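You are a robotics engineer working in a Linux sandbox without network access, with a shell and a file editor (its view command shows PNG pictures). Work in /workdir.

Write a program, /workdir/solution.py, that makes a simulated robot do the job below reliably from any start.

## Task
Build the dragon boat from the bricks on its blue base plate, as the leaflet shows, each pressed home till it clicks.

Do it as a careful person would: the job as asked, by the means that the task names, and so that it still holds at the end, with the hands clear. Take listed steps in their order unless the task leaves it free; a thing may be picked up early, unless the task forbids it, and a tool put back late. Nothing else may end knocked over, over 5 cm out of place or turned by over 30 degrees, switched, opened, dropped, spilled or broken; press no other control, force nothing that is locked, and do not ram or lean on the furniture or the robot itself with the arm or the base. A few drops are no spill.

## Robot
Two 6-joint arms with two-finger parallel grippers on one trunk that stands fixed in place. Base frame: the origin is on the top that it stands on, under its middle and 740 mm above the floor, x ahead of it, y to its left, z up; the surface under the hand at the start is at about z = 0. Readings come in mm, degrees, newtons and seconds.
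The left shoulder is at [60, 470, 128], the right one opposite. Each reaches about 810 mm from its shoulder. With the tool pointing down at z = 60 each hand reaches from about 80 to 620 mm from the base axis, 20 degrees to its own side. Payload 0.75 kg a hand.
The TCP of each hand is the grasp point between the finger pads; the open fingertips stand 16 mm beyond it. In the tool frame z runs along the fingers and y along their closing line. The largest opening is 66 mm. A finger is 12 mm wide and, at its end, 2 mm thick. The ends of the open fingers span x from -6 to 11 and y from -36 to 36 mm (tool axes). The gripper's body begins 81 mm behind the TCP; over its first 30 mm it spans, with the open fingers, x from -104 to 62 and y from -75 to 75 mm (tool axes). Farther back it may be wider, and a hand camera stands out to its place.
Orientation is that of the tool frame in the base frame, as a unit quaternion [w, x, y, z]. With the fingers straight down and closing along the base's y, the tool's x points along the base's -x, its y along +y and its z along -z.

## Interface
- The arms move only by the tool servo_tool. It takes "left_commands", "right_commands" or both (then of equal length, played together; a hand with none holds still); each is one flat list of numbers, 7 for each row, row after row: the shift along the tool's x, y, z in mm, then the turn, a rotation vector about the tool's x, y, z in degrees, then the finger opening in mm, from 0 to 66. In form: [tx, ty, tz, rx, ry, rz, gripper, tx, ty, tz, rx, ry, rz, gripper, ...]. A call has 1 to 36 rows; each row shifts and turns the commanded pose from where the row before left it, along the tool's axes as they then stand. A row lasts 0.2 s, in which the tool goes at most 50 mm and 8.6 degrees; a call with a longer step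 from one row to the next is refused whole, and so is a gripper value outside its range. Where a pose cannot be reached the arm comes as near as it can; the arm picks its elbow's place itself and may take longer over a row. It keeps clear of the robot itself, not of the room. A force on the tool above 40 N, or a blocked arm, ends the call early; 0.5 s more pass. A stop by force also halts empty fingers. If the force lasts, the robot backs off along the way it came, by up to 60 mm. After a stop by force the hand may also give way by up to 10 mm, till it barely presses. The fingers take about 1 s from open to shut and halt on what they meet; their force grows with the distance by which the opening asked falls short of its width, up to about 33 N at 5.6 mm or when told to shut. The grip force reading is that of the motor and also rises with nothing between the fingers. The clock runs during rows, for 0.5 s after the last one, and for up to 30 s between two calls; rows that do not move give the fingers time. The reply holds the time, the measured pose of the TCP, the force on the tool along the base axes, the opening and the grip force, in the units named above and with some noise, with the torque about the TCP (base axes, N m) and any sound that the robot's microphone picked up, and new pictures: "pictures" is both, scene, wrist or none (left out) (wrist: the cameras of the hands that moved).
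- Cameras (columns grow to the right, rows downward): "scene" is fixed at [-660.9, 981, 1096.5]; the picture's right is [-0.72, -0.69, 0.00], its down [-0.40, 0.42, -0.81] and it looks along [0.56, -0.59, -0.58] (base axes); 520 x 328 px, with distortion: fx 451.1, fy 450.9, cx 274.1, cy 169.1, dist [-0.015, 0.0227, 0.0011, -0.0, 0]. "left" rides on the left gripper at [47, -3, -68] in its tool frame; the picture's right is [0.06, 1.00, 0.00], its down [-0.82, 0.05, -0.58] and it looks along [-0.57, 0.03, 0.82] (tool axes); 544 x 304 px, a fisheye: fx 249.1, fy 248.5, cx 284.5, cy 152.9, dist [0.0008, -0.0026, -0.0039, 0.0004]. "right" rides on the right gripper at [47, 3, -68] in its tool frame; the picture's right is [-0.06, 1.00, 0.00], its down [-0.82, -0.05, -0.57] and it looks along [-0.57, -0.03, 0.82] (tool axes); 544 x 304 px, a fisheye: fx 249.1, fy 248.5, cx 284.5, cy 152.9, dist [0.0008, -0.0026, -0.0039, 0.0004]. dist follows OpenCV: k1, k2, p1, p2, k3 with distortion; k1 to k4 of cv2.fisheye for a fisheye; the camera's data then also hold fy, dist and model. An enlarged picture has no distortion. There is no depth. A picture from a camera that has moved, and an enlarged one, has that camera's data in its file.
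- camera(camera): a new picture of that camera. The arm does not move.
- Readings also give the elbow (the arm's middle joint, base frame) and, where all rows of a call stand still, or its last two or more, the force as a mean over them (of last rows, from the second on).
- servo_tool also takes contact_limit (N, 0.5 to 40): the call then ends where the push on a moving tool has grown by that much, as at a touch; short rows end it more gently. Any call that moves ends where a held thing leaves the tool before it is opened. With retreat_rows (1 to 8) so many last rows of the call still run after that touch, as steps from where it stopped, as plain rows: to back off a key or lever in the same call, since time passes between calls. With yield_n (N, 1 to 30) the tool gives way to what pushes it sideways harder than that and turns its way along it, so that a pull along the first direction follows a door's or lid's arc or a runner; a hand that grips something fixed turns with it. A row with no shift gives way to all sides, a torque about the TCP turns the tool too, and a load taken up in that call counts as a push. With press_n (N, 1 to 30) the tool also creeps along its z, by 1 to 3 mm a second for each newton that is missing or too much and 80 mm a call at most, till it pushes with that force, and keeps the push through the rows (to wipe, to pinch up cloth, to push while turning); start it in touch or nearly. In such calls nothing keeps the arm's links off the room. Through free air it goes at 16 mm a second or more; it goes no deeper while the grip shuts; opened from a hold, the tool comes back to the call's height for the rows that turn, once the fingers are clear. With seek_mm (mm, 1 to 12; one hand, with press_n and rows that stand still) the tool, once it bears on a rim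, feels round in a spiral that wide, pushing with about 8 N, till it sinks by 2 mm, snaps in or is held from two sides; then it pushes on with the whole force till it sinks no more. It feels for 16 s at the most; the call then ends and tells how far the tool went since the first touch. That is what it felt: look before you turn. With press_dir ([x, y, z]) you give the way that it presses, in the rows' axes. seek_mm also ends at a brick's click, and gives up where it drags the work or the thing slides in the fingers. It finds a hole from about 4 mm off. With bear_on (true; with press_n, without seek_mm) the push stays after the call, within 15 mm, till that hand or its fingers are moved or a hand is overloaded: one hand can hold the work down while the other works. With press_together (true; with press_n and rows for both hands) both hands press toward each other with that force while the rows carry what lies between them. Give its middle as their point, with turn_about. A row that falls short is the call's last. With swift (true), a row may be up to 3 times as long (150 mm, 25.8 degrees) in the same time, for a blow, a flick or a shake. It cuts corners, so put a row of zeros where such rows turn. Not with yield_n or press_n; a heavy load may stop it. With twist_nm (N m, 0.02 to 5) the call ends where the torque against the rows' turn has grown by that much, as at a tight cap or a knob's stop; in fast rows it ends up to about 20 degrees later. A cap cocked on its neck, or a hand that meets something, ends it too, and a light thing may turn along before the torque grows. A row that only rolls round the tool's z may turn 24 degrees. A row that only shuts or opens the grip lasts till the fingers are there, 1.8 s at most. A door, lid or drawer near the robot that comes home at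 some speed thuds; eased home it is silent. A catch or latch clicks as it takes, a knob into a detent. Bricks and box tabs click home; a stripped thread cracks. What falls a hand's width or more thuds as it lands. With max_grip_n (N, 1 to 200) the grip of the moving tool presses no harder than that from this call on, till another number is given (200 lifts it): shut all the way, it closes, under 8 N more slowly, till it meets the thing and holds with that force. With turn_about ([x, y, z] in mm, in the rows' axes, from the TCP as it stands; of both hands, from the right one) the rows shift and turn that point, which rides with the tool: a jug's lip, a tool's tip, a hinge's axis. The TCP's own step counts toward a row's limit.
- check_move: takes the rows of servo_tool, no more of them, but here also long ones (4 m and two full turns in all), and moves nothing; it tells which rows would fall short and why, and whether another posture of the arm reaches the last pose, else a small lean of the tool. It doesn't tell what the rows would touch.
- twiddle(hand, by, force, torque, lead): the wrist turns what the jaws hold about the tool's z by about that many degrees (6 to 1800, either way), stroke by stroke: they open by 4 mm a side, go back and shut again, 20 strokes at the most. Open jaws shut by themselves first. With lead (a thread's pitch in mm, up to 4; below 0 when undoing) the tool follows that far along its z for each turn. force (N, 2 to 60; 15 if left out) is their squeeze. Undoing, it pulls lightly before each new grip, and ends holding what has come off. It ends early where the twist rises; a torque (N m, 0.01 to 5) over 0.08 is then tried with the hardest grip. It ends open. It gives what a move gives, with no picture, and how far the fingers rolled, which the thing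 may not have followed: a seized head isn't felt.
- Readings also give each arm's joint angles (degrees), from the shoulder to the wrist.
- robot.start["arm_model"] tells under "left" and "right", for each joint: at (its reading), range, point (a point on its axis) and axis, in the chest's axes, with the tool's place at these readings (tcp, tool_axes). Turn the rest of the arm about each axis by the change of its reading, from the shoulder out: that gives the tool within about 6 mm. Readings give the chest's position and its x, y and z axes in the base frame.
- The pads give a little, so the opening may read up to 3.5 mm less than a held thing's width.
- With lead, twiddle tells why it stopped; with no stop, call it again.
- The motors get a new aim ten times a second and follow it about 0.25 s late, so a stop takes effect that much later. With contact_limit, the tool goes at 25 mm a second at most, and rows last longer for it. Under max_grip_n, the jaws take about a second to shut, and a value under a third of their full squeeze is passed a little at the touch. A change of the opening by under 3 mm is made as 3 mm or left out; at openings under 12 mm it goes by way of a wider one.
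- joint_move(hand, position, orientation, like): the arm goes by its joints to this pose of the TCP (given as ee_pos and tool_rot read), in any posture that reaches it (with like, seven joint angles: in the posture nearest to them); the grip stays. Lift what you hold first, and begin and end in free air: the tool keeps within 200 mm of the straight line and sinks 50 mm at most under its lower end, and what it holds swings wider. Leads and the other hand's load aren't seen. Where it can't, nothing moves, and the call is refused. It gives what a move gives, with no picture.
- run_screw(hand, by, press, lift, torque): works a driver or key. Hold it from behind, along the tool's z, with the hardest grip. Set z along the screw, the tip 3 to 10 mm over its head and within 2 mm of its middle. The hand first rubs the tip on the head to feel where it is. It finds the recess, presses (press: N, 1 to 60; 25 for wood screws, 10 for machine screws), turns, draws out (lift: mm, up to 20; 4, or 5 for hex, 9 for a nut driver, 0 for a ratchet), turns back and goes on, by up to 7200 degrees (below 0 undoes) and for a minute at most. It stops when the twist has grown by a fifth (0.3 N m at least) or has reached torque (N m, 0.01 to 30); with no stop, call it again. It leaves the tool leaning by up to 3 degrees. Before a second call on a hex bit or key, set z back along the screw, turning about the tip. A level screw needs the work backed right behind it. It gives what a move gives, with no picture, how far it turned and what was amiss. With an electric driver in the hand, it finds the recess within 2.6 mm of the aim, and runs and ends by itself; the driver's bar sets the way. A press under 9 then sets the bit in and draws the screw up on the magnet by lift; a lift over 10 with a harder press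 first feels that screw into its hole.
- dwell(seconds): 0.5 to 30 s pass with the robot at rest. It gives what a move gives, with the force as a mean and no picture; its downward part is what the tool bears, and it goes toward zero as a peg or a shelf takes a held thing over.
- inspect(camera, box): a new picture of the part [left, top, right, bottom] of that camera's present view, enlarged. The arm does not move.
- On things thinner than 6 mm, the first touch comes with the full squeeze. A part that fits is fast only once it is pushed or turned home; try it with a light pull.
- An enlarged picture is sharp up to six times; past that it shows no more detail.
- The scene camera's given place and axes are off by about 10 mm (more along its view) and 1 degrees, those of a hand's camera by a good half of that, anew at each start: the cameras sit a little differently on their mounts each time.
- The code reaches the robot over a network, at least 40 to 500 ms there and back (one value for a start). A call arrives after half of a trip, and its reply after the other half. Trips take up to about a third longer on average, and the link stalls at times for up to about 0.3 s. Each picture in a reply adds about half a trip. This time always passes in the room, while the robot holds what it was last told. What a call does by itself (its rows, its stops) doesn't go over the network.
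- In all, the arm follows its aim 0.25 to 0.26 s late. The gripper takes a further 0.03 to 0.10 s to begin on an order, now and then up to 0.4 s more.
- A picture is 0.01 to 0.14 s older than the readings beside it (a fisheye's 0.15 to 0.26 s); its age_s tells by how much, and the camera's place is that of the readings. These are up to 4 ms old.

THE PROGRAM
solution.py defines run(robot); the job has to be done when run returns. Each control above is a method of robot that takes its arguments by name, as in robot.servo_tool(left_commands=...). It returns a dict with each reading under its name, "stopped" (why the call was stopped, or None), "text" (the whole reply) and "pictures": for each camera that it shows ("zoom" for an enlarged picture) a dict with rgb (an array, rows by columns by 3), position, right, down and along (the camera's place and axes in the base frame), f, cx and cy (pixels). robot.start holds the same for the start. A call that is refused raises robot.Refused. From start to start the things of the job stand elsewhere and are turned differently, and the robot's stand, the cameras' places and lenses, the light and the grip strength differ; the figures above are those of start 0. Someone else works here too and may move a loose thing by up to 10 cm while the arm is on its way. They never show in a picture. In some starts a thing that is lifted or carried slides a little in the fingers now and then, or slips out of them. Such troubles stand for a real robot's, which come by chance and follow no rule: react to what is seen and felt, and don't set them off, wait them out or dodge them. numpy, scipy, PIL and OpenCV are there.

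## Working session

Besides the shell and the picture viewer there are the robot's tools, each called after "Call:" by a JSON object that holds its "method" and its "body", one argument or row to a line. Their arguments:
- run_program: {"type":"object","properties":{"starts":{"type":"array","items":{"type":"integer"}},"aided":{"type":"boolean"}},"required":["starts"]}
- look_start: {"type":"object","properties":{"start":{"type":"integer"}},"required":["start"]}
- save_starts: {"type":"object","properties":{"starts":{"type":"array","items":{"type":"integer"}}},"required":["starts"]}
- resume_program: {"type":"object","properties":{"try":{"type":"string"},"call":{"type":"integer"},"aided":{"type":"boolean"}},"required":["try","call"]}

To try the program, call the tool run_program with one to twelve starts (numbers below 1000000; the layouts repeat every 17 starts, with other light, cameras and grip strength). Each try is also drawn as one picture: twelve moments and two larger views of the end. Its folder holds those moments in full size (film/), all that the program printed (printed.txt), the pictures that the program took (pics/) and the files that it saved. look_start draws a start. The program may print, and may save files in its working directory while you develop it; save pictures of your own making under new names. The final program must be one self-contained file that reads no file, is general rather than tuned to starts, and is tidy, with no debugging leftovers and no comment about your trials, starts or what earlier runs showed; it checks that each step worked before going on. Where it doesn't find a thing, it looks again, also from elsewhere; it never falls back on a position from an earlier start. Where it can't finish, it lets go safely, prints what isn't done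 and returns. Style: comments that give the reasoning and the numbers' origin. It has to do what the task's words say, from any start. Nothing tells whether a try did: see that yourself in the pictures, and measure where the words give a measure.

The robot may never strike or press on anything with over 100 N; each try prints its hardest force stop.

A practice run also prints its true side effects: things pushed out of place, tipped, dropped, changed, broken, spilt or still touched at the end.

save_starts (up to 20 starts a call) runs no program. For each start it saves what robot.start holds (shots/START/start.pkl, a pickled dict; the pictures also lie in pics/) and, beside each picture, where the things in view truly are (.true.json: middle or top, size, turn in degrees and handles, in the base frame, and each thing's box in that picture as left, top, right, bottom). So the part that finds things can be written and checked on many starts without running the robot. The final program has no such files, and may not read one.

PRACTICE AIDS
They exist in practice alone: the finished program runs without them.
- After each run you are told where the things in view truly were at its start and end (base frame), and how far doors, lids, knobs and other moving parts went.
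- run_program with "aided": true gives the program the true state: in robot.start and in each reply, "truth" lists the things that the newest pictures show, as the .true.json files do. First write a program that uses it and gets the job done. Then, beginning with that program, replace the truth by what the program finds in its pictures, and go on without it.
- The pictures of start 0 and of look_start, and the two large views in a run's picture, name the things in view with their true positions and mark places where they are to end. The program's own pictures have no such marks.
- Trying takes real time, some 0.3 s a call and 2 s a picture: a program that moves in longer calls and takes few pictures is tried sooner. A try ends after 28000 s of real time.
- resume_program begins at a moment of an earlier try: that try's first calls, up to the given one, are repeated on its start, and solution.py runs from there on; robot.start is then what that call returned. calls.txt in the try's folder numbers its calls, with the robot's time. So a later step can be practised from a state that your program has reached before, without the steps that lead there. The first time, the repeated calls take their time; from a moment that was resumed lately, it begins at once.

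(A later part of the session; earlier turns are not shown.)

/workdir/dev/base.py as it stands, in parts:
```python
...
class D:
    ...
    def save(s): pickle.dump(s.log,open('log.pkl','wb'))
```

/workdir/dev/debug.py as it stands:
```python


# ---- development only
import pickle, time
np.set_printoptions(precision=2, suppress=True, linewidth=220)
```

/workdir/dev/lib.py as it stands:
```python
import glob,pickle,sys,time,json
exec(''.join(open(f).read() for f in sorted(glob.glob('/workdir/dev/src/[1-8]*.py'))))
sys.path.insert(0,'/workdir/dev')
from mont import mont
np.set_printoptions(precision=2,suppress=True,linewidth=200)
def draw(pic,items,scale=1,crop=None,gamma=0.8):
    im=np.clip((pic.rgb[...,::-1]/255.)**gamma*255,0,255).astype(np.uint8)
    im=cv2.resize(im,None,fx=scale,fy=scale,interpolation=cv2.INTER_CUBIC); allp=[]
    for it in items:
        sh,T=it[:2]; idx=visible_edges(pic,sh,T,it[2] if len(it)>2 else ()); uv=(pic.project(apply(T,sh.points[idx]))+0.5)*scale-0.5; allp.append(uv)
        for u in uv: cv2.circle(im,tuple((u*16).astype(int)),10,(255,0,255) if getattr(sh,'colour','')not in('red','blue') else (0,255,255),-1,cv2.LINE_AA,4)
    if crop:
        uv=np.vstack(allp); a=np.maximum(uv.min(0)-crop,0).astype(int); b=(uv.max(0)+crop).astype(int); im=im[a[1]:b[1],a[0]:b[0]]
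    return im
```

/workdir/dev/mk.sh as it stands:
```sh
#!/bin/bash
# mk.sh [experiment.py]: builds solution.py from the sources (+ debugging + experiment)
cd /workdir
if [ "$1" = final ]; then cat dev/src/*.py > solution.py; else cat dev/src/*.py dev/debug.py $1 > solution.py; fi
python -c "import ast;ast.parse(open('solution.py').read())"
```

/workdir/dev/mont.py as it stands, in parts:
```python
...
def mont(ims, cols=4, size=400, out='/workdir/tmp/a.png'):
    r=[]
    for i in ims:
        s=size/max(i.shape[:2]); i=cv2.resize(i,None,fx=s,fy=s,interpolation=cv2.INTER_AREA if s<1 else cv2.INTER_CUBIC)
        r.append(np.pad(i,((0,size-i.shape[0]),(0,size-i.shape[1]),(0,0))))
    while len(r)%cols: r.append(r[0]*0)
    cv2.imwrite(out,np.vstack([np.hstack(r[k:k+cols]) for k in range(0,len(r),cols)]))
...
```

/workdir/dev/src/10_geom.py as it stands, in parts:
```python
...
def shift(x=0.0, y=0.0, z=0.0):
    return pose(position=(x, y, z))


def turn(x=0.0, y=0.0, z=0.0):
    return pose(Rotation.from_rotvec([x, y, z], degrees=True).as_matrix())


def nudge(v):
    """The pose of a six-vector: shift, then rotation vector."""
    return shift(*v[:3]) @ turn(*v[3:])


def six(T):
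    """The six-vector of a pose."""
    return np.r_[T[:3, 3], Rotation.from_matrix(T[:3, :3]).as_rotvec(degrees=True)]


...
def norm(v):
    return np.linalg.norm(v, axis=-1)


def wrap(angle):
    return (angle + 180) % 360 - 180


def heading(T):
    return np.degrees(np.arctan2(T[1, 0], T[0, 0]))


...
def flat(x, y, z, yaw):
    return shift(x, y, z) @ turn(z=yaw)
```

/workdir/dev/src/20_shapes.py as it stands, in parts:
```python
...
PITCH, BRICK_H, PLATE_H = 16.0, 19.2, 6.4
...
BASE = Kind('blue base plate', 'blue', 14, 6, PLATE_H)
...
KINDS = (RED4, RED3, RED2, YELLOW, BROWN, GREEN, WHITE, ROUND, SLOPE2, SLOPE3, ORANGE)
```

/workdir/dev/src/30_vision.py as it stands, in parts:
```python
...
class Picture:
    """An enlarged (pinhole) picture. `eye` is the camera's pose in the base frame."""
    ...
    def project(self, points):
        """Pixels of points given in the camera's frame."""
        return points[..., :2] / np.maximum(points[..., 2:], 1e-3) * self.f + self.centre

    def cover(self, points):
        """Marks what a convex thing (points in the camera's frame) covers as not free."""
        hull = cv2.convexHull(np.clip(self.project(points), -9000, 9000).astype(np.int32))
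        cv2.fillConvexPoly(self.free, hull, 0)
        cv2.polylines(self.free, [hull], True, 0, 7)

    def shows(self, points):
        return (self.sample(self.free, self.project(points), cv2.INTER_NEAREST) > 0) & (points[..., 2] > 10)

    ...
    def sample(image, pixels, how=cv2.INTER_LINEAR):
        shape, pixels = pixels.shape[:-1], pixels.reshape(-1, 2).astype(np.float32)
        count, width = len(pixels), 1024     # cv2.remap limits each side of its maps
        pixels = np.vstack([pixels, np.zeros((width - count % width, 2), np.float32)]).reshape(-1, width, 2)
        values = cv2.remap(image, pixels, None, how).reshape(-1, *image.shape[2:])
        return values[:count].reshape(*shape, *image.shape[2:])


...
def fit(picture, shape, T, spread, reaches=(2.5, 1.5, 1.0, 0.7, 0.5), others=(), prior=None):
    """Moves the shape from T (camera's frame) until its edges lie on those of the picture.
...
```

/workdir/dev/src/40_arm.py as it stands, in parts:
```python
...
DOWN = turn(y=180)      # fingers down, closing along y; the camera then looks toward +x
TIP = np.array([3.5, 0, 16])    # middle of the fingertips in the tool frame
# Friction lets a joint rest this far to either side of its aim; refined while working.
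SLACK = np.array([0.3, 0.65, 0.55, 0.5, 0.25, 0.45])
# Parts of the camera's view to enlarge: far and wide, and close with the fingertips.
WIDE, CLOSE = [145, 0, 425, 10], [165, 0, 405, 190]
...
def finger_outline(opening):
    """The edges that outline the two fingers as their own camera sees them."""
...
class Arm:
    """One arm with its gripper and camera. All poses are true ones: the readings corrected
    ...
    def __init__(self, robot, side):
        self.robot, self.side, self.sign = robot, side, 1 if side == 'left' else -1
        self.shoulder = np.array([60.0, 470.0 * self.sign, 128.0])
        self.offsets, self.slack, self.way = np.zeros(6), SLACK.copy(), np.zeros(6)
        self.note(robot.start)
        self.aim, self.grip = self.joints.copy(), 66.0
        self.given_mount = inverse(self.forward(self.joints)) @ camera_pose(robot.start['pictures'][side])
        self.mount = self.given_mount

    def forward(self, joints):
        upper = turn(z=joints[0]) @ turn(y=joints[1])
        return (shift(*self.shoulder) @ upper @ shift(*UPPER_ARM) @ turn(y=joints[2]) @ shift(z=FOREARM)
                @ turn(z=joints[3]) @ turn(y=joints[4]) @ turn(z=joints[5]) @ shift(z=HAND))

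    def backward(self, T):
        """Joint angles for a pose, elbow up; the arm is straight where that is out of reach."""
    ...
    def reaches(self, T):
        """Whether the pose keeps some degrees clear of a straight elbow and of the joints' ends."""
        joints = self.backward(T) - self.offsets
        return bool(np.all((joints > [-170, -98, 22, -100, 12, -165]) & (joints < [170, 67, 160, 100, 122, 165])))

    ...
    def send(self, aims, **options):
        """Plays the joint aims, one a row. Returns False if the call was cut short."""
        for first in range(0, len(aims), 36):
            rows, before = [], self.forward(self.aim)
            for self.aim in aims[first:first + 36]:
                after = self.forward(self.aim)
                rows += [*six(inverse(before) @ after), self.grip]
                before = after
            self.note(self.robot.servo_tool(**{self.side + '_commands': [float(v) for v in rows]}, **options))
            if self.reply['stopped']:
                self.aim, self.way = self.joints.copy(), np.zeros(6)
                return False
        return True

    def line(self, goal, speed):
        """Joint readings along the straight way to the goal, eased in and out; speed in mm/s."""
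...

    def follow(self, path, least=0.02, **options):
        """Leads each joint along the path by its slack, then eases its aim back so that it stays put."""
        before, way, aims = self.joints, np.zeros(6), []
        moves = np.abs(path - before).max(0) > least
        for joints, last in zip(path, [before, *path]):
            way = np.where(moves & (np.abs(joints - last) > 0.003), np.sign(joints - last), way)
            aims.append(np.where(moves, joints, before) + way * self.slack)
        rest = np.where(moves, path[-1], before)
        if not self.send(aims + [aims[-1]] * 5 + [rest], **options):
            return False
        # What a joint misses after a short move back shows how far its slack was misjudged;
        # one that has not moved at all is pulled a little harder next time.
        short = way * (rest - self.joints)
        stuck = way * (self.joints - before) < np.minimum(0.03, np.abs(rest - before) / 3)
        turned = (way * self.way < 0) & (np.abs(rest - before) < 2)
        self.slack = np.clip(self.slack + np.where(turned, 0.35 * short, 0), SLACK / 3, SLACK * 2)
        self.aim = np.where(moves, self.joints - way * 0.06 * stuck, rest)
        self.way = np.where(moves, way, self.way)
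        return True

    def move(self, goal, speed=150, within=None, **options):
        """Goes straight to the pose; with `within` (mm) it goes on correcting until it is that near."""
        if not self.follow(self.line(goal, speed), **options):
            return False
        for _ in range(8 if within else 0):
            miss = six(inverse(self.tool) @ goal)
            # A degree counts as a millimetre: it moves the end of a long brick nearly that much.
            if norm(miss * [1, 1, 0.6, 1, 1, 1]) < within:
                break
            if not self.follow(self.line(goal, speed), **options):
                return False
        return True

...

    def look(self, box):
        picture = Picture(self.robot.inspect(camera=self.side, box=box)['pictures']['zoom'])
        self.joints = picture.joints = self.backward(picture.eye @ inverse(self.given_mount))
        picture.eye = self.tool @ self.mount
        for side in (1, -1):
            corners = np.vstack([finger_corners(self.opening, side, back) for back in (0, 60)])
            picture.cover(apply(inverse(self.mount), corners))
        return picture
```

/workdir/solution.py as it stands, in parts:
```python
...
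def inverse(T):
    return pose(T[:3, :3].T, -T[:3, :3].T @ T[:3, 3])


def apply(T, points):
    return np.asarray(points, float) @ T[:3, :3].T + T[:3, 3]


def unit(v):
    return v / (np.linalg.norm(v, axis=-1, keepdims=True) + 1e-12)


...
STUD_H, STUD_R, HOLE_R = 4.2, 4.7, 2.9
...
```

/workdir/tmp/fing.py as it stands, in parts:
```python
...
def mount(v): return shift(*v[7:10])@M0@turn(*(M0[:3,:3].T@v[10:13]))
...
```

View /workdir/tmp/a.png

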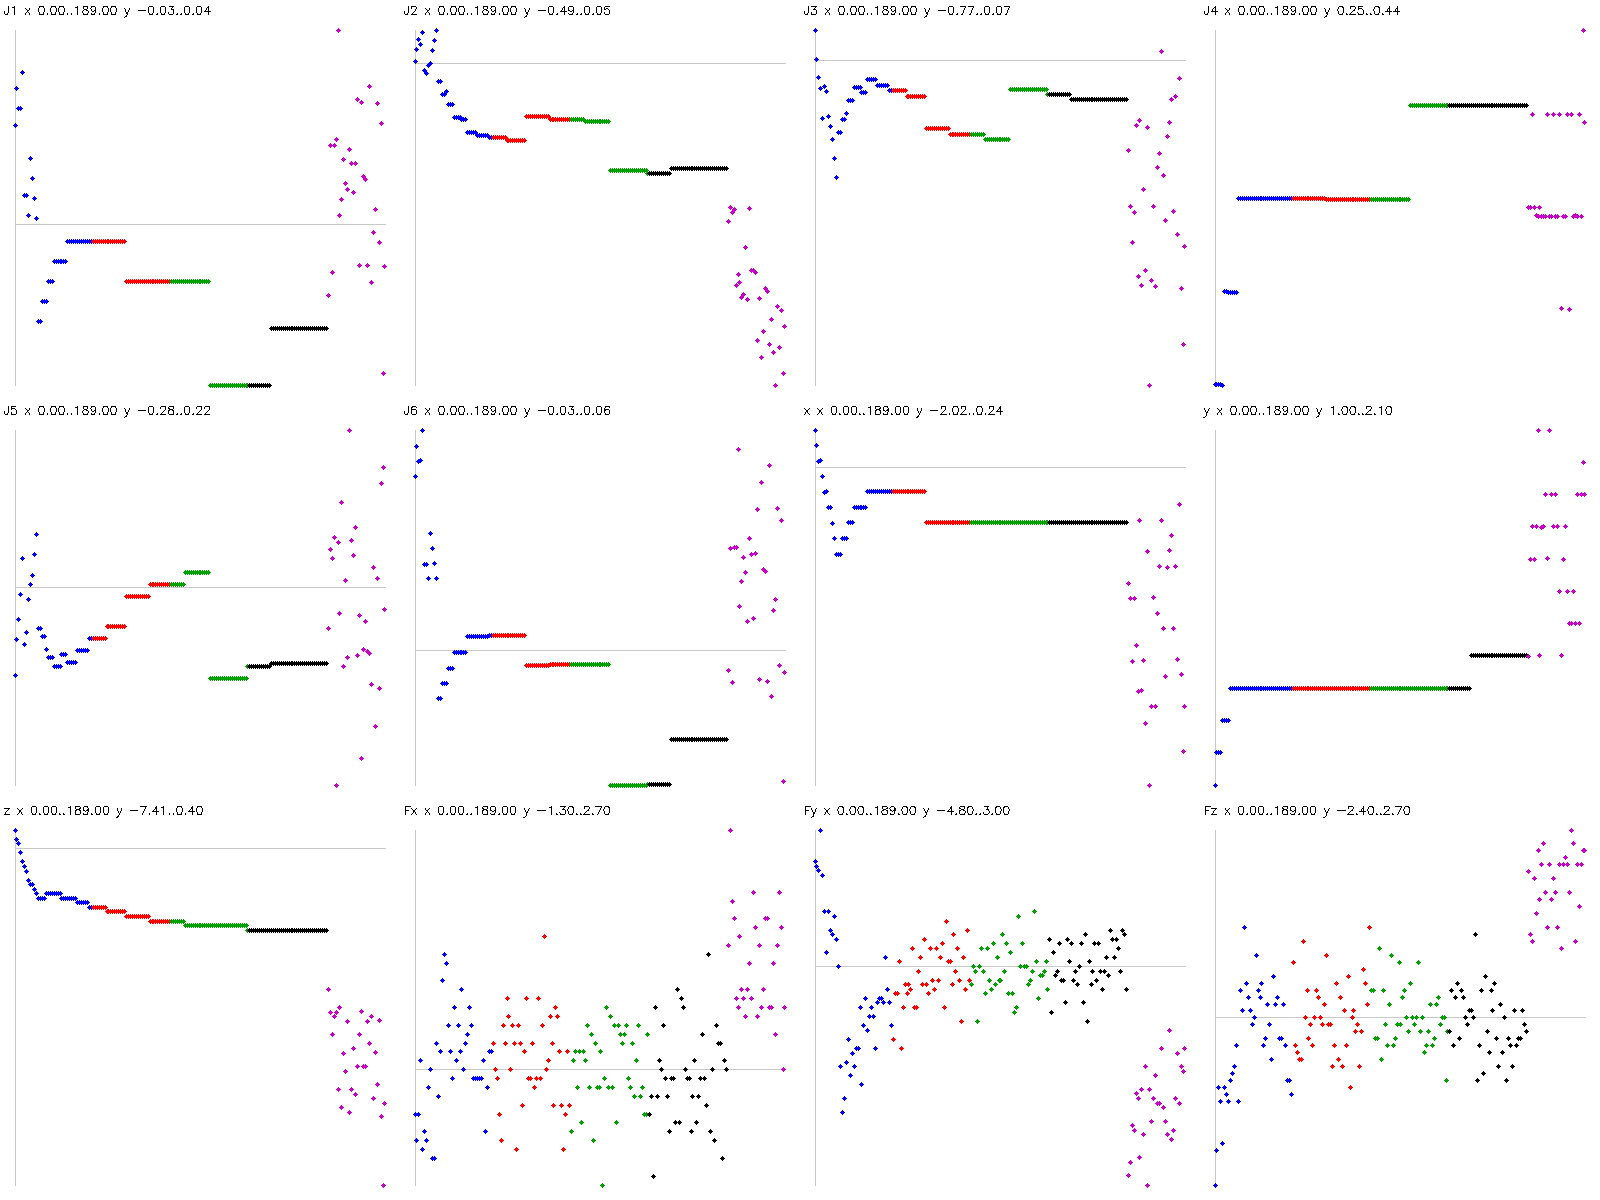

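```bash
cd /workdir
python - <<'E'
p='/workdir/dev/src/30_vision.py'; s=open(p).read()
s=s.replace('''    def cover(self, points):''','''    def pixels(self, points):
        """Pixels of points given in the base frame."""
        return self.project(apply(inverse(self.eye), points))

    def on_level(self, pixels, height):
        """Where the pixels' rays meet a level plane; very flat rays are cut short."""
        rays = unit(np.c_[(np.asarray(pixels) - self.centre) / self.f, np.ones(len(pixels))] @ self.eye[:3, :3].T)
        return self.eye[:3, 3] + rays * (height - self.eye[2, 3]) / np.minimum(rays[:, 2:], -0.5)

    def cover(self, points):''')
open(p,'w').write(s)
E
cat > dev/src/35_recognise.py <<'E'


# ---------------------------------------------------------------- recognising parts
MAT = 9.0       # height of the mat's top


def stud_marks(picture, height):
    """Points of a level plane where the picture shows a stud's rim: light between a darker hole and wall."""
    scale, size = 2.0, len(picture.rgb) - 1     # pixels a mm in the view from straight above
    border = picture.on_level([(u, v) for u in (0, size / 2, size) for v in (0, size / 2, size)], height)[:, :2]
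    low, high = border.min(0), border.max(0)
    plane = np.array([[1 / scale, 0, low[0]], [0, 1 / scale, low[1]], [0, 0, height], [0, 0, 1]])
    lens = np.array([[picture.f, 0, picture.centre[0]], [0, picture.f, picture.centre[1]], [0, 0, 1]])
    above = cv2.warpPerspective(np.log(picture.levels[..., 3]), lens @ inverse(picture.eye)[:3] @ plane,
                                tuple(int(v) for v in (high - low) * scale), borderMode=cv2.BORDER_REPLICATE,
                                flags=cv2.INTER_LINEAR | cv2.WARP_INVERSE_MAP)
    slopes = [cv2.Sobel(above, cv2.CV_32F, *order) * scale / 8 for order in ((1, 0), (0, 1))]
    steepness = np.hypot(*slopes) + 0.05
    y, x = np.mgrid[-12:13, -12:13] / scale
    radius = np.hypot(x, y) + 1e-9
    inner, outer = (np.exp(-0.5 * ((radius - r) / 0.4) ** 2) for r in (HOLE_R, STUD_R))
    ring = (inner / inner.sum() - outer / outer.sum()) / 2
    score = sum(cv2.filter2D(slope / steepness, -1, ring * along / radius) for slope, along in zip(slopes, (x, y)))
    v, u = np.nonzero((score == cv2.dilate(score, np.ones((19, 19)))) & (score > 0.17))
    marks = np.c_[low + np.c_[u, v] / scale, np.full(len(u), height)]
    return marks[picture.shows(apply(inverse(picture.eye), marks))]
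E
cat > tmp/col.py <<'E'
exec(open('dev/lib.py').read())
from mont import scatter
ims=[];C=[]
for st in range(17):
    f=(glob.glob('runs/008_start%d/log.pkl'%st)+glob.glob('runs/007_start%d/log.pkl'%st))[0]
    log=[e for e in pickle.load(open(f,'rb')) if 'pic' in e]
    for k,e in enumerate(log):
        p=Picture(e['pic']); t=time.time(); m=stud_marks(p,28); t=time.time()-t
        a=np.linspace(0,6.28,12,endpoint=False); ring=m[:,None]+3.8*np.c_[np.cos(a),np.sin(a),0*a]
        col=np.median(p.sample(p.rgb,p.pixels(ring)),axis=1)
        px=p.rgb[::4,::4].reshape(-1,3).astype(float); g=px[(px.min(1)>0.7*px.max(1))&(px.max(1)>75)]; g=np.median(g,0) if len(g)>500 else None
        if k in (5,12): print(st,e['h'],g,end='  ')
        if g is not None: C+= [np.r_[c,g] for c in col]
        if k in (5,11) and st<6:
            im=p.rgb[...,::-1].copy()
            for u in p.pixels(m): cv2.circle(im,tuple(u.astype(int)),2,(255,0,255),-1)
            ims.append(im)
    print(t)
C=np.array(C); np.save('tmp/C.npy',C); mont(ims,4,400)
E
python tmp/col.py
```

```text
0 left [151. 137. 124.]  0 right [126. 117. 109.]  0.03684663772583008
1 left [152. 148. 143.]  1 right [170. 164. 153.]  0.03511452674865723
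2 left [145. 135. 125.]  2 right [169. 154. 141.]  0.03568387031555176
3 left [157. 153. 147.]  3 right [177. 162. 151.]  0.03504347801208496
4 left [184. 165. 154.]  4 right [198. 178. 163.]  0.0348973274230957
5 left [175. 163. 158.]  5 right [154. 141. 131.]  0.03359842300415039
6 left [184. 175. 160.]  6 right [201. 187. 172.]  0.03436708450317383
7 left [151. 143. 134.]  7 right [141. 129. 118.]  0.03908252716064453
8 left [148. 140. 130.]  8 right [167. 157. 144.]  0.03499007225036621
9 left [149. 132. 121.]  9 right [199. 168. 148.]  0.03476834297180176
10 left [150. 140. 127.]  10 right [153. 141. 128.]  0.03351330757141113
11 left [182. 165. 157.]  11 right [177. 159. 148.]  0.035190582275390625
12 left [147. 144. 136.]  12 right [152. 142. 127.]  0.03259015083312988
13 left [210. 192. 173.]  13 right [186. 177. 163.]  0.033919334411621094
14 left [170. 151. 138.]  14 right [214. 196. 178.]  0.033242225646972656
15 left [165. 159. 151.]  15 right [175. 166. 157.]  0.033820390701293945
16 left [160. 149. 141.]  16 right [154. 141. 129.]  0.03291964530944824
```

View /workdir/tmp/a.png

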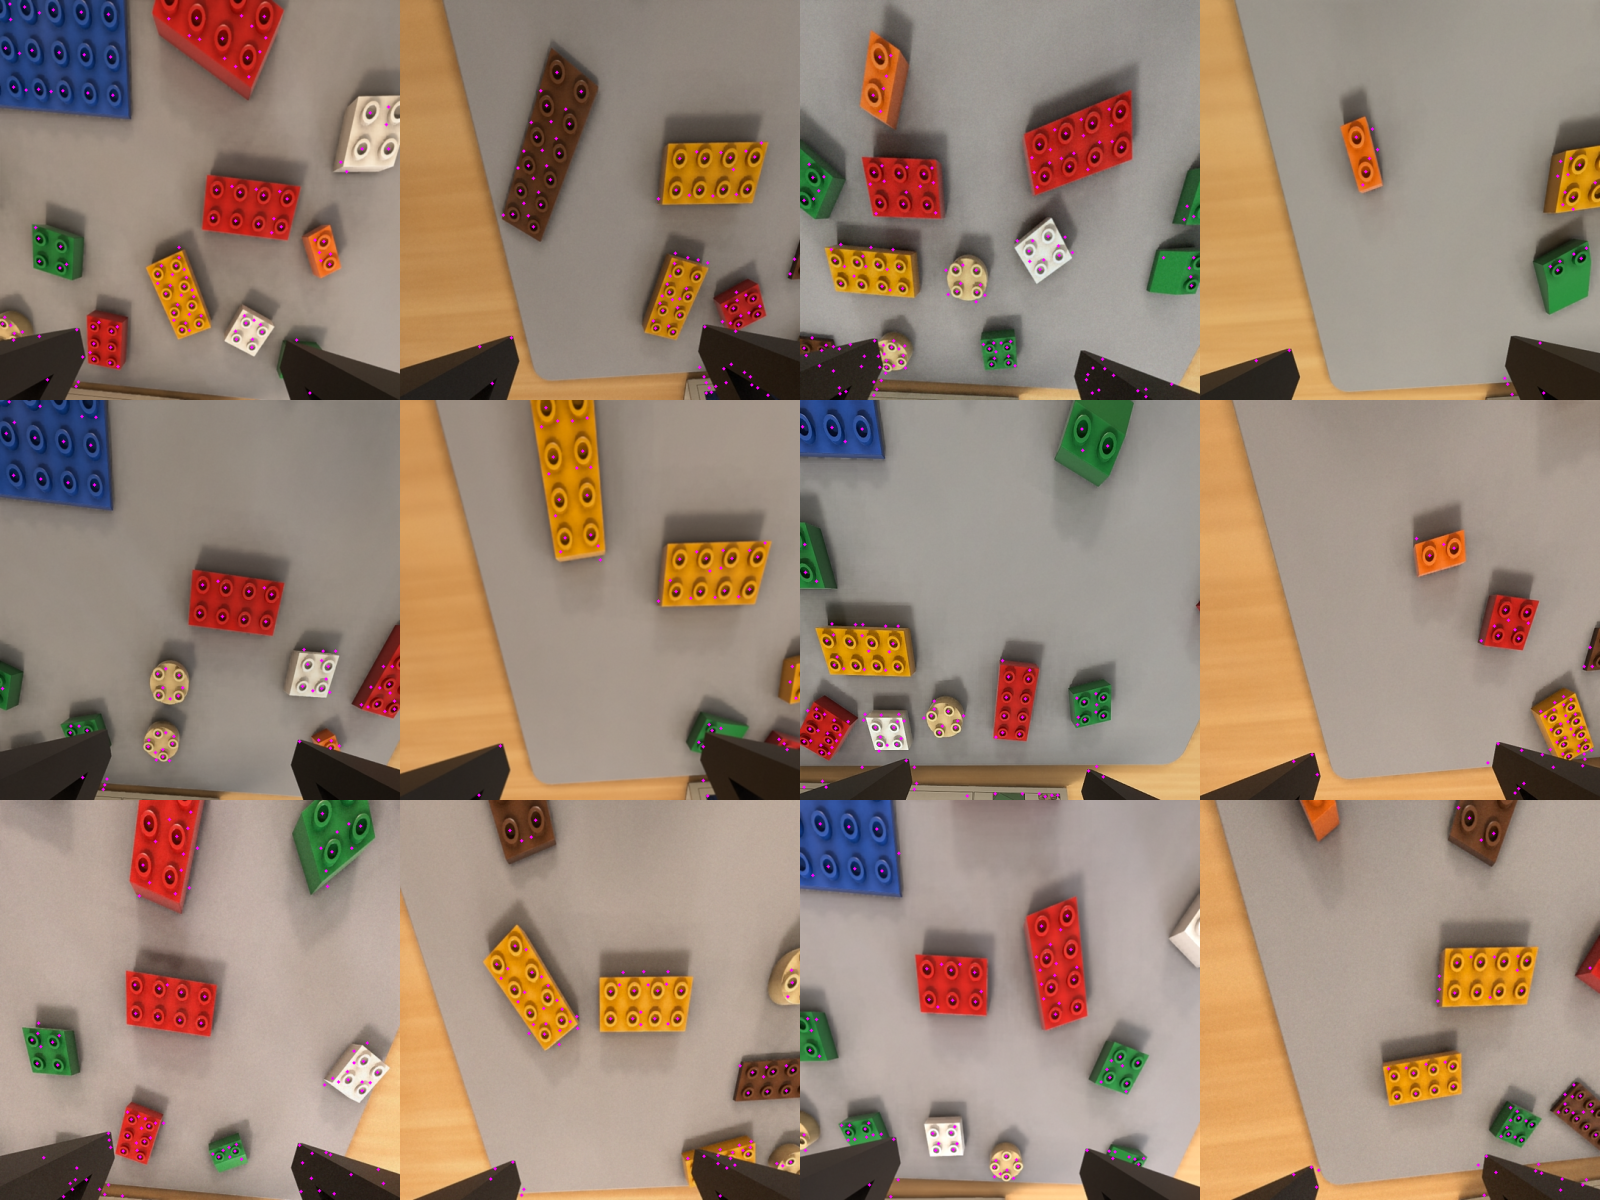

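```bash
cd /workdir; python - <<'E'
s=open('dev/src/35_recognise.py').read()
s=s.replace("np.ones((19, 19)))) & (score > 0.17))","np.ones((27, 27)))) & (score > 0.35))")
open('dev/src/35_recognise.py','w').write(s)
E
cat > tmp/col.py <<'E'
exec(open('dev/lib.py').read())
src=open('dev/src/35_recognise.py').read().replace("score > 0.35","score > 0.15").replace("return marks[","return np.c_[marks,score[v,u]][")
exec(src)
from mont import scatter
C=[]
for st in range(17):
    f=(glob.glob('runs/008_start%d/log.pkl'%st)+glob.glob('runs/007_start%d/log.pkl'%st))[0]
    log=[e for e in pickle.load(open(f,'rb')) if 'pic' in e]
    for k,e in enumerate(log):
        p=Picture(e['pic']); m=stud_marks(p,28)
        if not len(m): continue
        a=np.linspace(0,6.28,12,endpoint=False); ring=m[:,None,:3]+3.8*np.c_[np.cos(a),np.sin(a),0*a]
        col=np.median(p.sample(p.rgb,p.pixels(ring)),axis=1)
        C+=[np.r_[c,s] for c,s in zip(col,m[:,3])]
C=np.array(C); print(np.histogram(C[:,3],np.arange(.15,1,.05)))
C=C[C[:,3]>0.35]; c=C[:,:3]/np.array([1.08,1,.92]); hsv=cv2.cvtColor((c/255).astype(np.float32)[None],cv2.COLOR_RGB2HSV)[0]; hsv[:,0]=(hsv[:,0]+60)%360-60
ims=[]
for x,y,X,Y in ((hsv[:,0],hsv[:,1],300,1),(np.clip(hsv[:,0],-20,80),hsv[:,2],100,1.1),(np.clip(hsv[:,0],-20,80),C[:,3],100,1)):
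    im=np.full((520,520,3),90,np.uint8); x0=-60 if X==300 else -20
    for t in range(x0,x0+X,20 if X==300 else 10): u=int((t-x0)/X*500); cv2.line(im,(u,0),(u,520),(120,120,120)); cv2.putText(im,str(t),(u,515),0,.35,(255,255,255))
    for t in np.arange(0,1.1,.1): v=int(500-t/Y*500); cv2.line(im,(0,v),(520,v),(120,120,120)); cv2.putText(im,'%.1f'%t,(0,v),0,.35,(255,255,255))
    for a,b,k in zip(x,y,C): cv2.circle(im,(int((a-x0)/X*500),int(500-b/Y*500)),1,k[2::-1].tolist(),-1)
    ims.append(im)
mont(ims,3,520)
E
python tmp/col.py
```

```text
(array([5604, 1319,  227,   60,   49,   96,  344,  755, 1248, 2255, 3702, 3770,  965,    3,    0,    0]), array([0.15, 0.2 , 0.25, 0.3 , 0.35, 0.4 , 0.45, 0.5 , 0.55, 0.6 , 0.65, 0.7 , 0.75, 0.8 , 0.85, 0.9 , 0.95]))
```

View /workdir/tmp/a.png

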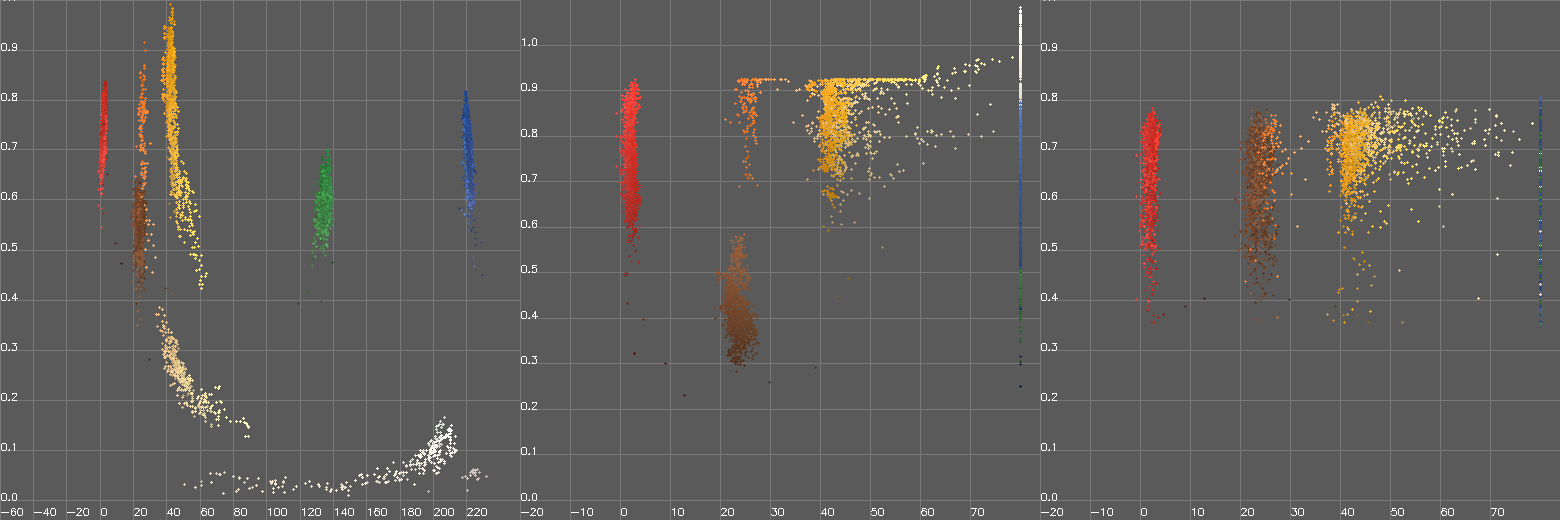

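```bash
cd /workdir; cat >> dev/src/35_recognise.py <<'E'


# Ranges of hue (degrees), saturation and value. They overlap, for the light varies; shape decides.
COLOURS = {'red': ((-25, 13), (0.45, 1), (0.15, 2)), 'orange': ((13, 37), (0.4, 1), (0.5, 2)),
           'brown': ((12, 37), (0.3, 1), (0.1, 0.7)), 'yellow': ((33, 65), (0.38, 1), (0.4, 2)),
           'beige': ((20, 100), (0.08, 0.5), (0.45, 2)), 'white': ((-60, 300), (0, 0.22), (0.5, 2)),
           'green': ((95, 170), (0.3, 1), (0.08, 2)), 'blue': ((195, 250), (0.4, 1), (0.1, 2))}


def has_colour(rgb, name):
    """Which of the RGB values may be of that colour; the lamps' warm cast is taken out first."""
    hsv = cv2.cvtColor((rgb / [275, 255, 235]).astype(np.float32).reshape(1, -1, 3), cv2.COLOR_RGB2HSV)[0]
    hsv[:, 0] = (hsv[:, 0] + 60) % 360 - 60
    low, high = np.array(COLOURS[name]).T
    return np.all((hsv >= low) & (hsv <= high), axis=1).reshape(rgb.shape[:-1])


def stud_grids(marks):
    """Groups marks that stand on one grid. Yields each group as {(column, row): index}."""
    left = set(range(len(marks)))
    gaps = norm(marks[:, None] - marks)
    for a, b in sorted(np.argwhere(np.abs(gaps - PITCH) < 3), key=lambda pair: abs(gaps[tuple(pair)] - PITCH)):
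        if a not in left or b not in left:
            continue
        step = (marks[b] - marks[a])[:2]
        grid, todo = {(0, 0): a}, [(0, 0)]
        left.remove(a)
        while todo:
            i, j = todo.pop()
            for di, dj in ((1, 0), (-1, 0), (0, 1), (0, -1)):
                misses = norm(marks[:, :2] - marks[grid[i, j], :2] - di * step - dj * step[::-1] * [-1, 1])
                best = misses.argmin()
                if misses[best] < 4.5 and best in left and (i + di, j + dj) not in grid:
                    grid[i + di, j + dj] = best
                    left.remove(best)
                    todo.append((i + di, j + dj))
        yield grid


def matches(kind, grid):
    """The ways to lay a kind's studs on a grid of marks, as (studs, indices of their marks)."""
    cells = np.round((kind.studs[:, :2] - kind.studs[0, :2]) / PITCH).astype(int)
    ways = []
    for quarter in range(4 // len(kind.turns)):
        turned = np.round(cells @ turn(z=90 * quarter)[:2, :2].T).astype(int)
        for offset in {tuple(np.array(mark) - cell) for mark in grid for cell in turned}:
            ways.append([(n, grid[key]) for n, key in enumerate(map(tuple, turned + offset)) if key in grid])
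    most = max(map(len, ways))
    if most < max(2, 0.6 * len(cells), 0.34 * len(grid)):
        return []
    return [(kind.studs[[n for n, _ in way]], [index for _, index in way]) for way in ways if len(way) == most]


def pose_from_studs(picture, studs, pixels):
    """The pose (base frame) of a part on the mat whose studs show at those pixels."""
    seen = picture.on_level(pixels, MAT + studs[0, 2])
    a, b = ((p - p.mean(0)) @ [1, 1j, 0] for p in (studs, seen))
    level = shift(*seen.mean(0)) @ turn(z=np.angle((b * a.conj()).sum(), deg=True))
    studs, middle = studs - studs.mean(0), studs.mean(0)

    def misses(v):      # a mark is good to 0.6 pixels; the part may stand 10 mm and 10 degrees off the level
        return np.r_[(picture.pixels(apply(level @ nudge(v), studs)) - pixels).ravel() / 0.6, v / 10]

    return level @ nudge(least_squares(misses, np.zeros(6)).x) @ shift(*-middle)


def fit_in_place(picture, shape, T, spread, **options):
    """`fit` for a pose in the base frame."""
    T, quality = fit(picture, shape, inverse(picture.eye) @ T, spread, **options)
    return picture.eye @ T, quality


def in_view(picture, kind, T):
    """The share of a part's outline that the picture takes in."""
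    return picture.shows(apply(inverse(picture.eye) @ T, kind.points[~kind.bright.any(1)])).mean()


def recognise(picture, kinds):
    """The upright parts of those kinds that the picture shows whole, as (kind, pose, quality)."""
    marks = stud_marks(picture, MAT + np.mean([kind.studs[0, 2] for kind in kinds]))
    angle = np.linspace(0, 2 * np.pi, 12, endpoint=False)
    rim = np.c_[np.cos(angle), np.sin(angle), 0 * angle] * (HOLE_R + STUD_R) / 2
    found = []
    for grid in stud_grids(marks):
        rgb = np.median(picture.sample(picture.rgb, picture.pixels(marks[list(grid.values()), None] + rim)), (0, 1))
        tried = []
        for kind in kinds:
            for studs, indices in matches(kind, grid) if has_colour(rgb, kind.colour) else []:
                T = pose_from_studs(picture, studs, picture.pixels(marks[indices]))
                T, quality = fit_in_place(picture, kind, T, (10, 10, 10, 10, 10, 10))
                # Studs left over speak against a kind: the end of a long brick fits a short one quite well.
                tried.append((quality - 0.3 * (1 - len(studs) / len(grid)), kind, T, quality))
        if tried:
            _, kind, T, quality = max(tried, key=lambda entry: entry[0])
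            if quality > 0.5 and in_view(picture, kind, T) > (0.8 if kind is BASE else 0.93):
                found.append((kind, T, quality))
    return found
E
cat > tmp/rec.py <<'E'
exec(open('dev/lib.py').read())
ims=[]
for st in map(int,sys.argv[1:]):
    f=(glob.glob('runs/008_start%d/log.pkl'%st)+glob.glob('runs/007_start%d/log.pkl'%st))[0]
    log=[e for e in pickle.load(open(f,'rb')) if 'pic' in e]
    for k,e in enumerate(log):
        p=Picture(e['pic']); t=time.time(); r=recognise(p,KINDS+(BASE,)); t=time.time()-t
        if k in (0,4,5,11): 
            print(st,k,'%.1fs'%t,[(a.name[:9],round(q,2)) for a,T,q in r])
            ims.append(draw(p,[(a,inverse(p.eye)@T) for a,T,q in r]))
mont(ims,4,420)
E
python tmp/rec.py 0 4 13
```

```text
0 0 0.2s [('blue base', 0.95)]
0 4 0.3s [('green 2x2', 0.89), ('white 2x2', 0.94), ('red 2x4 b', 0.92), ('orange 1x', 0.96), ('white 2x2', 0.88), ('green 2x2', 0.88)]
0 5 0.3s [('green 2x2', 0.93), ('red 2x4 b', 0.98), ('yellow 2x', 0.91), ('red 2x3 b', 0.91), ('white 2x2', 0.85), ('orange 1x', 0.95)]
0 11 0.1s [('yellow 2x', 0.92), ('red 2x2 b', 0.89), ('yellow 2x', 0.91), ('brown 2x6', 0.91)]
4 0 0.2s [('red 2x2 b', 0.85), ('blue base', 0.86)]
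4 4 0.1s [('white 2x2', 0.97)]
4 5 0.4s [('green 2x2', 0.94), ('red 2x3 b', 0.95), ('red 2x4 b', 0.94), ('white 2x2', 0.76), ('green 2x2', 0.94)]
4 11 0.1s [('yellow 2x', 0.94), ('yellow 2x', 0.9)]
13 0 0.2s [('blue base', 0.87)]
13 4 0.1s [('white 2x2', 0.8), ('red 2x2 b', 0.73)]
13 5 0.3s [('green 2x2', 0.92), ('red 2x3 b', 0.84), ('beige rou', 0.91), ('white 2x2', 0.76), ('red 2x4 b', 0.87), ('yellow 2x', 0.92), ('white 2x2', 0.56)]
13 11 0.0s [('brown 2x6', 0.97)]
```

View /workdir/tmp/a.png

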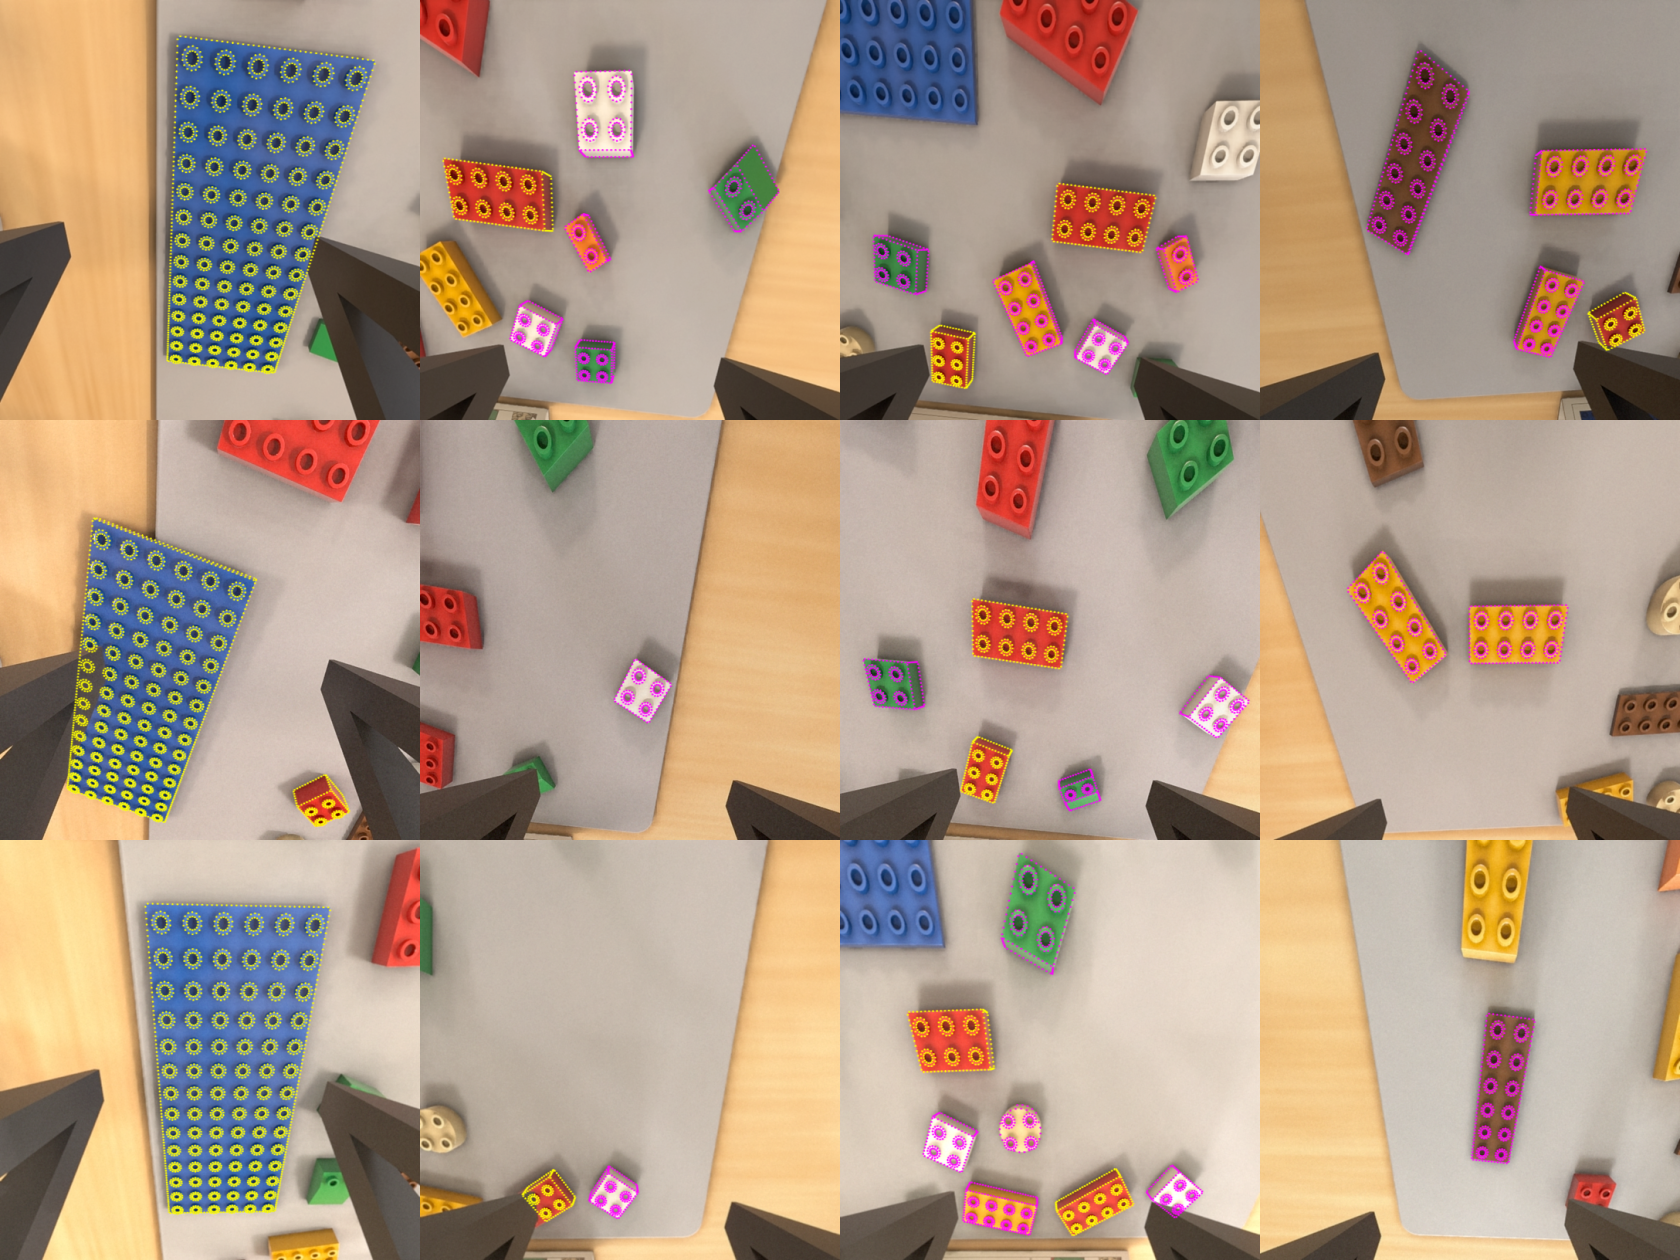

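```bash
cd /workdir; python - <<'E'
p='dev/src/40_arm.py'; s=open(p).read()
s=s.replace('''# Friction lets a joint rest this far to either side of its aim; refined while working.
SLACK = np.array([0.3, 0.65, 0.55, 0.5, 0.25, 0.45])''','''# Friction lets a joint rest this far to either side of its aim.
SLACK = np.array([0.2, 0.6, 0.35, 0.13, 0.1, 0.2])''')
s=s.replace("self.offsets, self.slack, self.way = np.zeros(6), SLACK.copy(), np.zeros(6)","self.offsets = np.zeros(6)")
s=s.replace("self.aim, self.way = self.joints.copy(), np.zeros(6)","self.aim = self.joints.copy()")
a=s.index("    def follow("); b=s.index("    def move(")
s=s[:a]+'''    def follow(self, path, least=0.03, **options):
        """Leads each joint along the path by its slack, then eases its aim back so that it stays put."""
        before, way, aims = self.joints, np.zeros(6), []
        moves = np.abs(path - before).max(0) > least
        for joints, last in zip(path, [before, *path]):
            way = np.where(moves & (np.abs(joints - last) > 0.003), np.sign(joints - last), way)
            aims.append(np.where(moves, joints, before) + way * SLACK)
        rest = np.where(moves, path[-1], before)
        if not self.send(aims + [aims[-1]] * 3 + [rest], **options):
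            return False
        # A joint that ends off its place was aimed otherwise than reckoned: believe half of that.
        self.aim = rest + 0.5 * np.where(moves, self.joints - rest, 0)
        return True

'''+s[b:]
s=s.replace('''    def look(self, box):
        picture = Picture(self.robot.inspect(camera=self.side, box=box)['pictures']['zoom'])
        self.joints = picture.joints = self.backward(picture.eye @ inverse(self.given_mount))
        picture.eye = self.tool @ self.mount
        for side in (1, -1):
''','''    def viewpoint(self, target, distance, yaw, tilt=(0, 0)):
        """The tool pose that puts a point in the middle of the wide view, which lies 30 degrees off the lens's axis."""
        hand = turn(z=yaw) @ DOWN @ turn(*tilt)
        return shift(*target - apply(hand @ self.mount @ turn(x=30), [0, 0, distance])) @ hand

    def look(self, box, past_fingers=True):
        picture = Picture(self.robot.inspect(camera=self.side, box=box)['pictures']['zoom'])
        self.joints = self.backward(picture.eye @ inverse(self.given_mount))
        picture.eye = self.tool @ self.mount
        for side in (1, -1) if past_fingers else ():
''')
open(p,'w').write(s)
E
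cat > dev/src/50_calibrate.py <<'E'


# ---------------------------------------------------------------- calibration

def find_fingers(arm):
    """Sets the camera's mount from where the open fingers show. It may be 10 mm off, hence several first guesses."""
    picture, outline = arm.look(CLOSE, past_fingers=False), finger_outline(arm.opening)
    given = inverse(arm.given_mount)
    fits = [fit(picture, outline, given @ shift(*guess), (10, 10, 10, 0.3, 0.3, 0.3), (4, 3, 2, 1, 0.5), prior=given)
            for guess in itertools.product((-7, 0, 7), repeat=3)]
    T, quality = max(fits, key=lambda entry: entry[1])
    if quality > 0.7:
        arm.mount = arm.finger_mount = inverse(T)
    return quality


def solve_arms(arms, series):
    """Finds the joints' zero errors and the cameras' tilts that make all sightings of the plate agree.

    Each series lists (arm, joint readings, plate in the camera's frame) while the plate lay still.
    Returns the plate's pose in the last series and the worst disagreement in mm.
    """
    guesses = [arm.forward(joints + arm.offsets) @ arm.mount @ seen for arm, joints, seen in (s[0] for s in series)]

    def unpack(v):
        parts = dict(zip(arms, v[:24].reshape(2, 12)))
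        mounts = {arm: shift(*TIP) @ nudge(p[6:]) @ shift(*-TIP) @ arm.finger_mount for arm, p in parts.items()}
        return parts, mounts, [T @ nudge(w) for T, w in zip(guesses, v[24:].reshape(-1, 6))]

    def misses(v):
        parts, mounts, plates = unpack(v)
        # A sighting is good to 0.4 mm and 0.15 degrees, and so is the plate's lie on the mat, mostly.
        gaps = [six(inverse(plate) @ arm.forward(joints + parts[arm][:6]) @ mounts[arm] @ seen)
                for plate, sightings in zip(plates, series) for arm, joints, seen in sightings]
        lie = np.array([[T[2, 3] - MAT, *np.degrees(T[2, :2])] for T in plates]) / [0.4, 0.15, 0.15]
        return np.r_[(gaps / np.repeat([0.4, 0.15], 3)).ravel(), (lie / np.sqrt(1 + (lie / 3) ** 2)).ravel(),
                     v[:24] / np.tile(np.repeat([3, 3, 0.5, 0.7], 3), 2)]

    start = np.r_[arms[0].offsets, np.zeros(6), arms[1].offsets, np.zeros(6 + 6 * len(series))]
    result = least_squares(misses, start)
    parts, mounts, plates = unpack(result.x)
    for arm in arms:
        arm.offsets, arm.mount = parts[arm][:6], mounts[arm]
    return plates[-1], 0.4 * np.abs(result.fun[:6 * sum(map(len, series))]).max()
E
sed -i 's/        self.mount = self.given_mount$/        self.mount = self.finger_mount = self.given_mount/' dev/src/40_arm.py
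cat > dev/exp/common.py <<'E'
def outward(arm,p): return np.degrees(np.arctan2(*(p-arm.shoulder)[1::-1]))
def park(arm): arm.move(flat(280,330*arm.sign,220,0)@DOWN)
def setup(robot):
    arms=[Arm(robot,'left'),Arm(robot,'right')]
    series=[[]]; plate=flat(200,0,9,90)
    park(arms[1])
    for arm in arms:
        first=True
        for yaw,dist,tilt in [(0,270,(0,0)),(60,230,(0,0)),(-60,230,(0,0)),(0,230,(18,0)),(0,230,(-18,0)),(20,240,(0,-20)),(-20,230,(0,15)),(120,240,(0,-10)),(-120,240,(0,-10))]:
            G=arm.viewpoint(plate[:3,3],dist,outward(arm,plate[:3,3])+yaw,tilt)
            if not arm.reaches(G) or norm(G[:2,3])<160: print('skip',yaw,tilt,G[:3,3]); continue
            arm.move(G)
            if first: print('fingers',find_fingers(arm),six(arm.mount@inverse(arm.given_mount))); first=False
            p=arm.look(WIDE); r=recognise(p,[BASE])
            if not r: print('none',yaw,tilt); continue
            T=r[0][1]
            if abs(wrap(heading(T)-heading(plate)))>90: T=T@turn(z=180)
            series[-1].append((arm,arm.joints.copy(),inverse(p.eye)@T))
            t=time.time(); plate,worst=solve_arms(arms,series)
            print(arm.side,yaw,tilt,G[:3,3],'q%.2f'%r[0][2],'seen',six(T),'plate',six(plate),'worst %.2f'%worst,'%.1fs'%(time.time()-t))
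        park(arm)
    for arm in arms: print(arm.offsets,six(arm.mount@inverse(arm.finger_mount)))
    return arms,plate
E
cat > dev/exp/cal.py <<'E'
def run(robot):
    arms,plate=setup(robot)
    log=[]
    for arm in arms:
        for x,y in [(230,0),(230,150),(230,300),(370,300),(370,170),(350,50)]:
            arm.move(flat(x,y*arm.sign,190,0)@DOWN)
            p=arm.look(WIDE)
            for k,T,q in recognise(p,KINDS): print(arm.side,k.name,six(T),'%.2f'%q); log.append((p,k.name,T,q))
        park(arm)
    pickle.dump([(p.rgb,p.f,p.centre,p.eye,p.free,n,T,q) for p,n,T,q in log],open('log.pkl','wb'))
E
dev/mk.sh "dev/exp/common.py dev/exp/cal.py"
```

```text
(no output)
```

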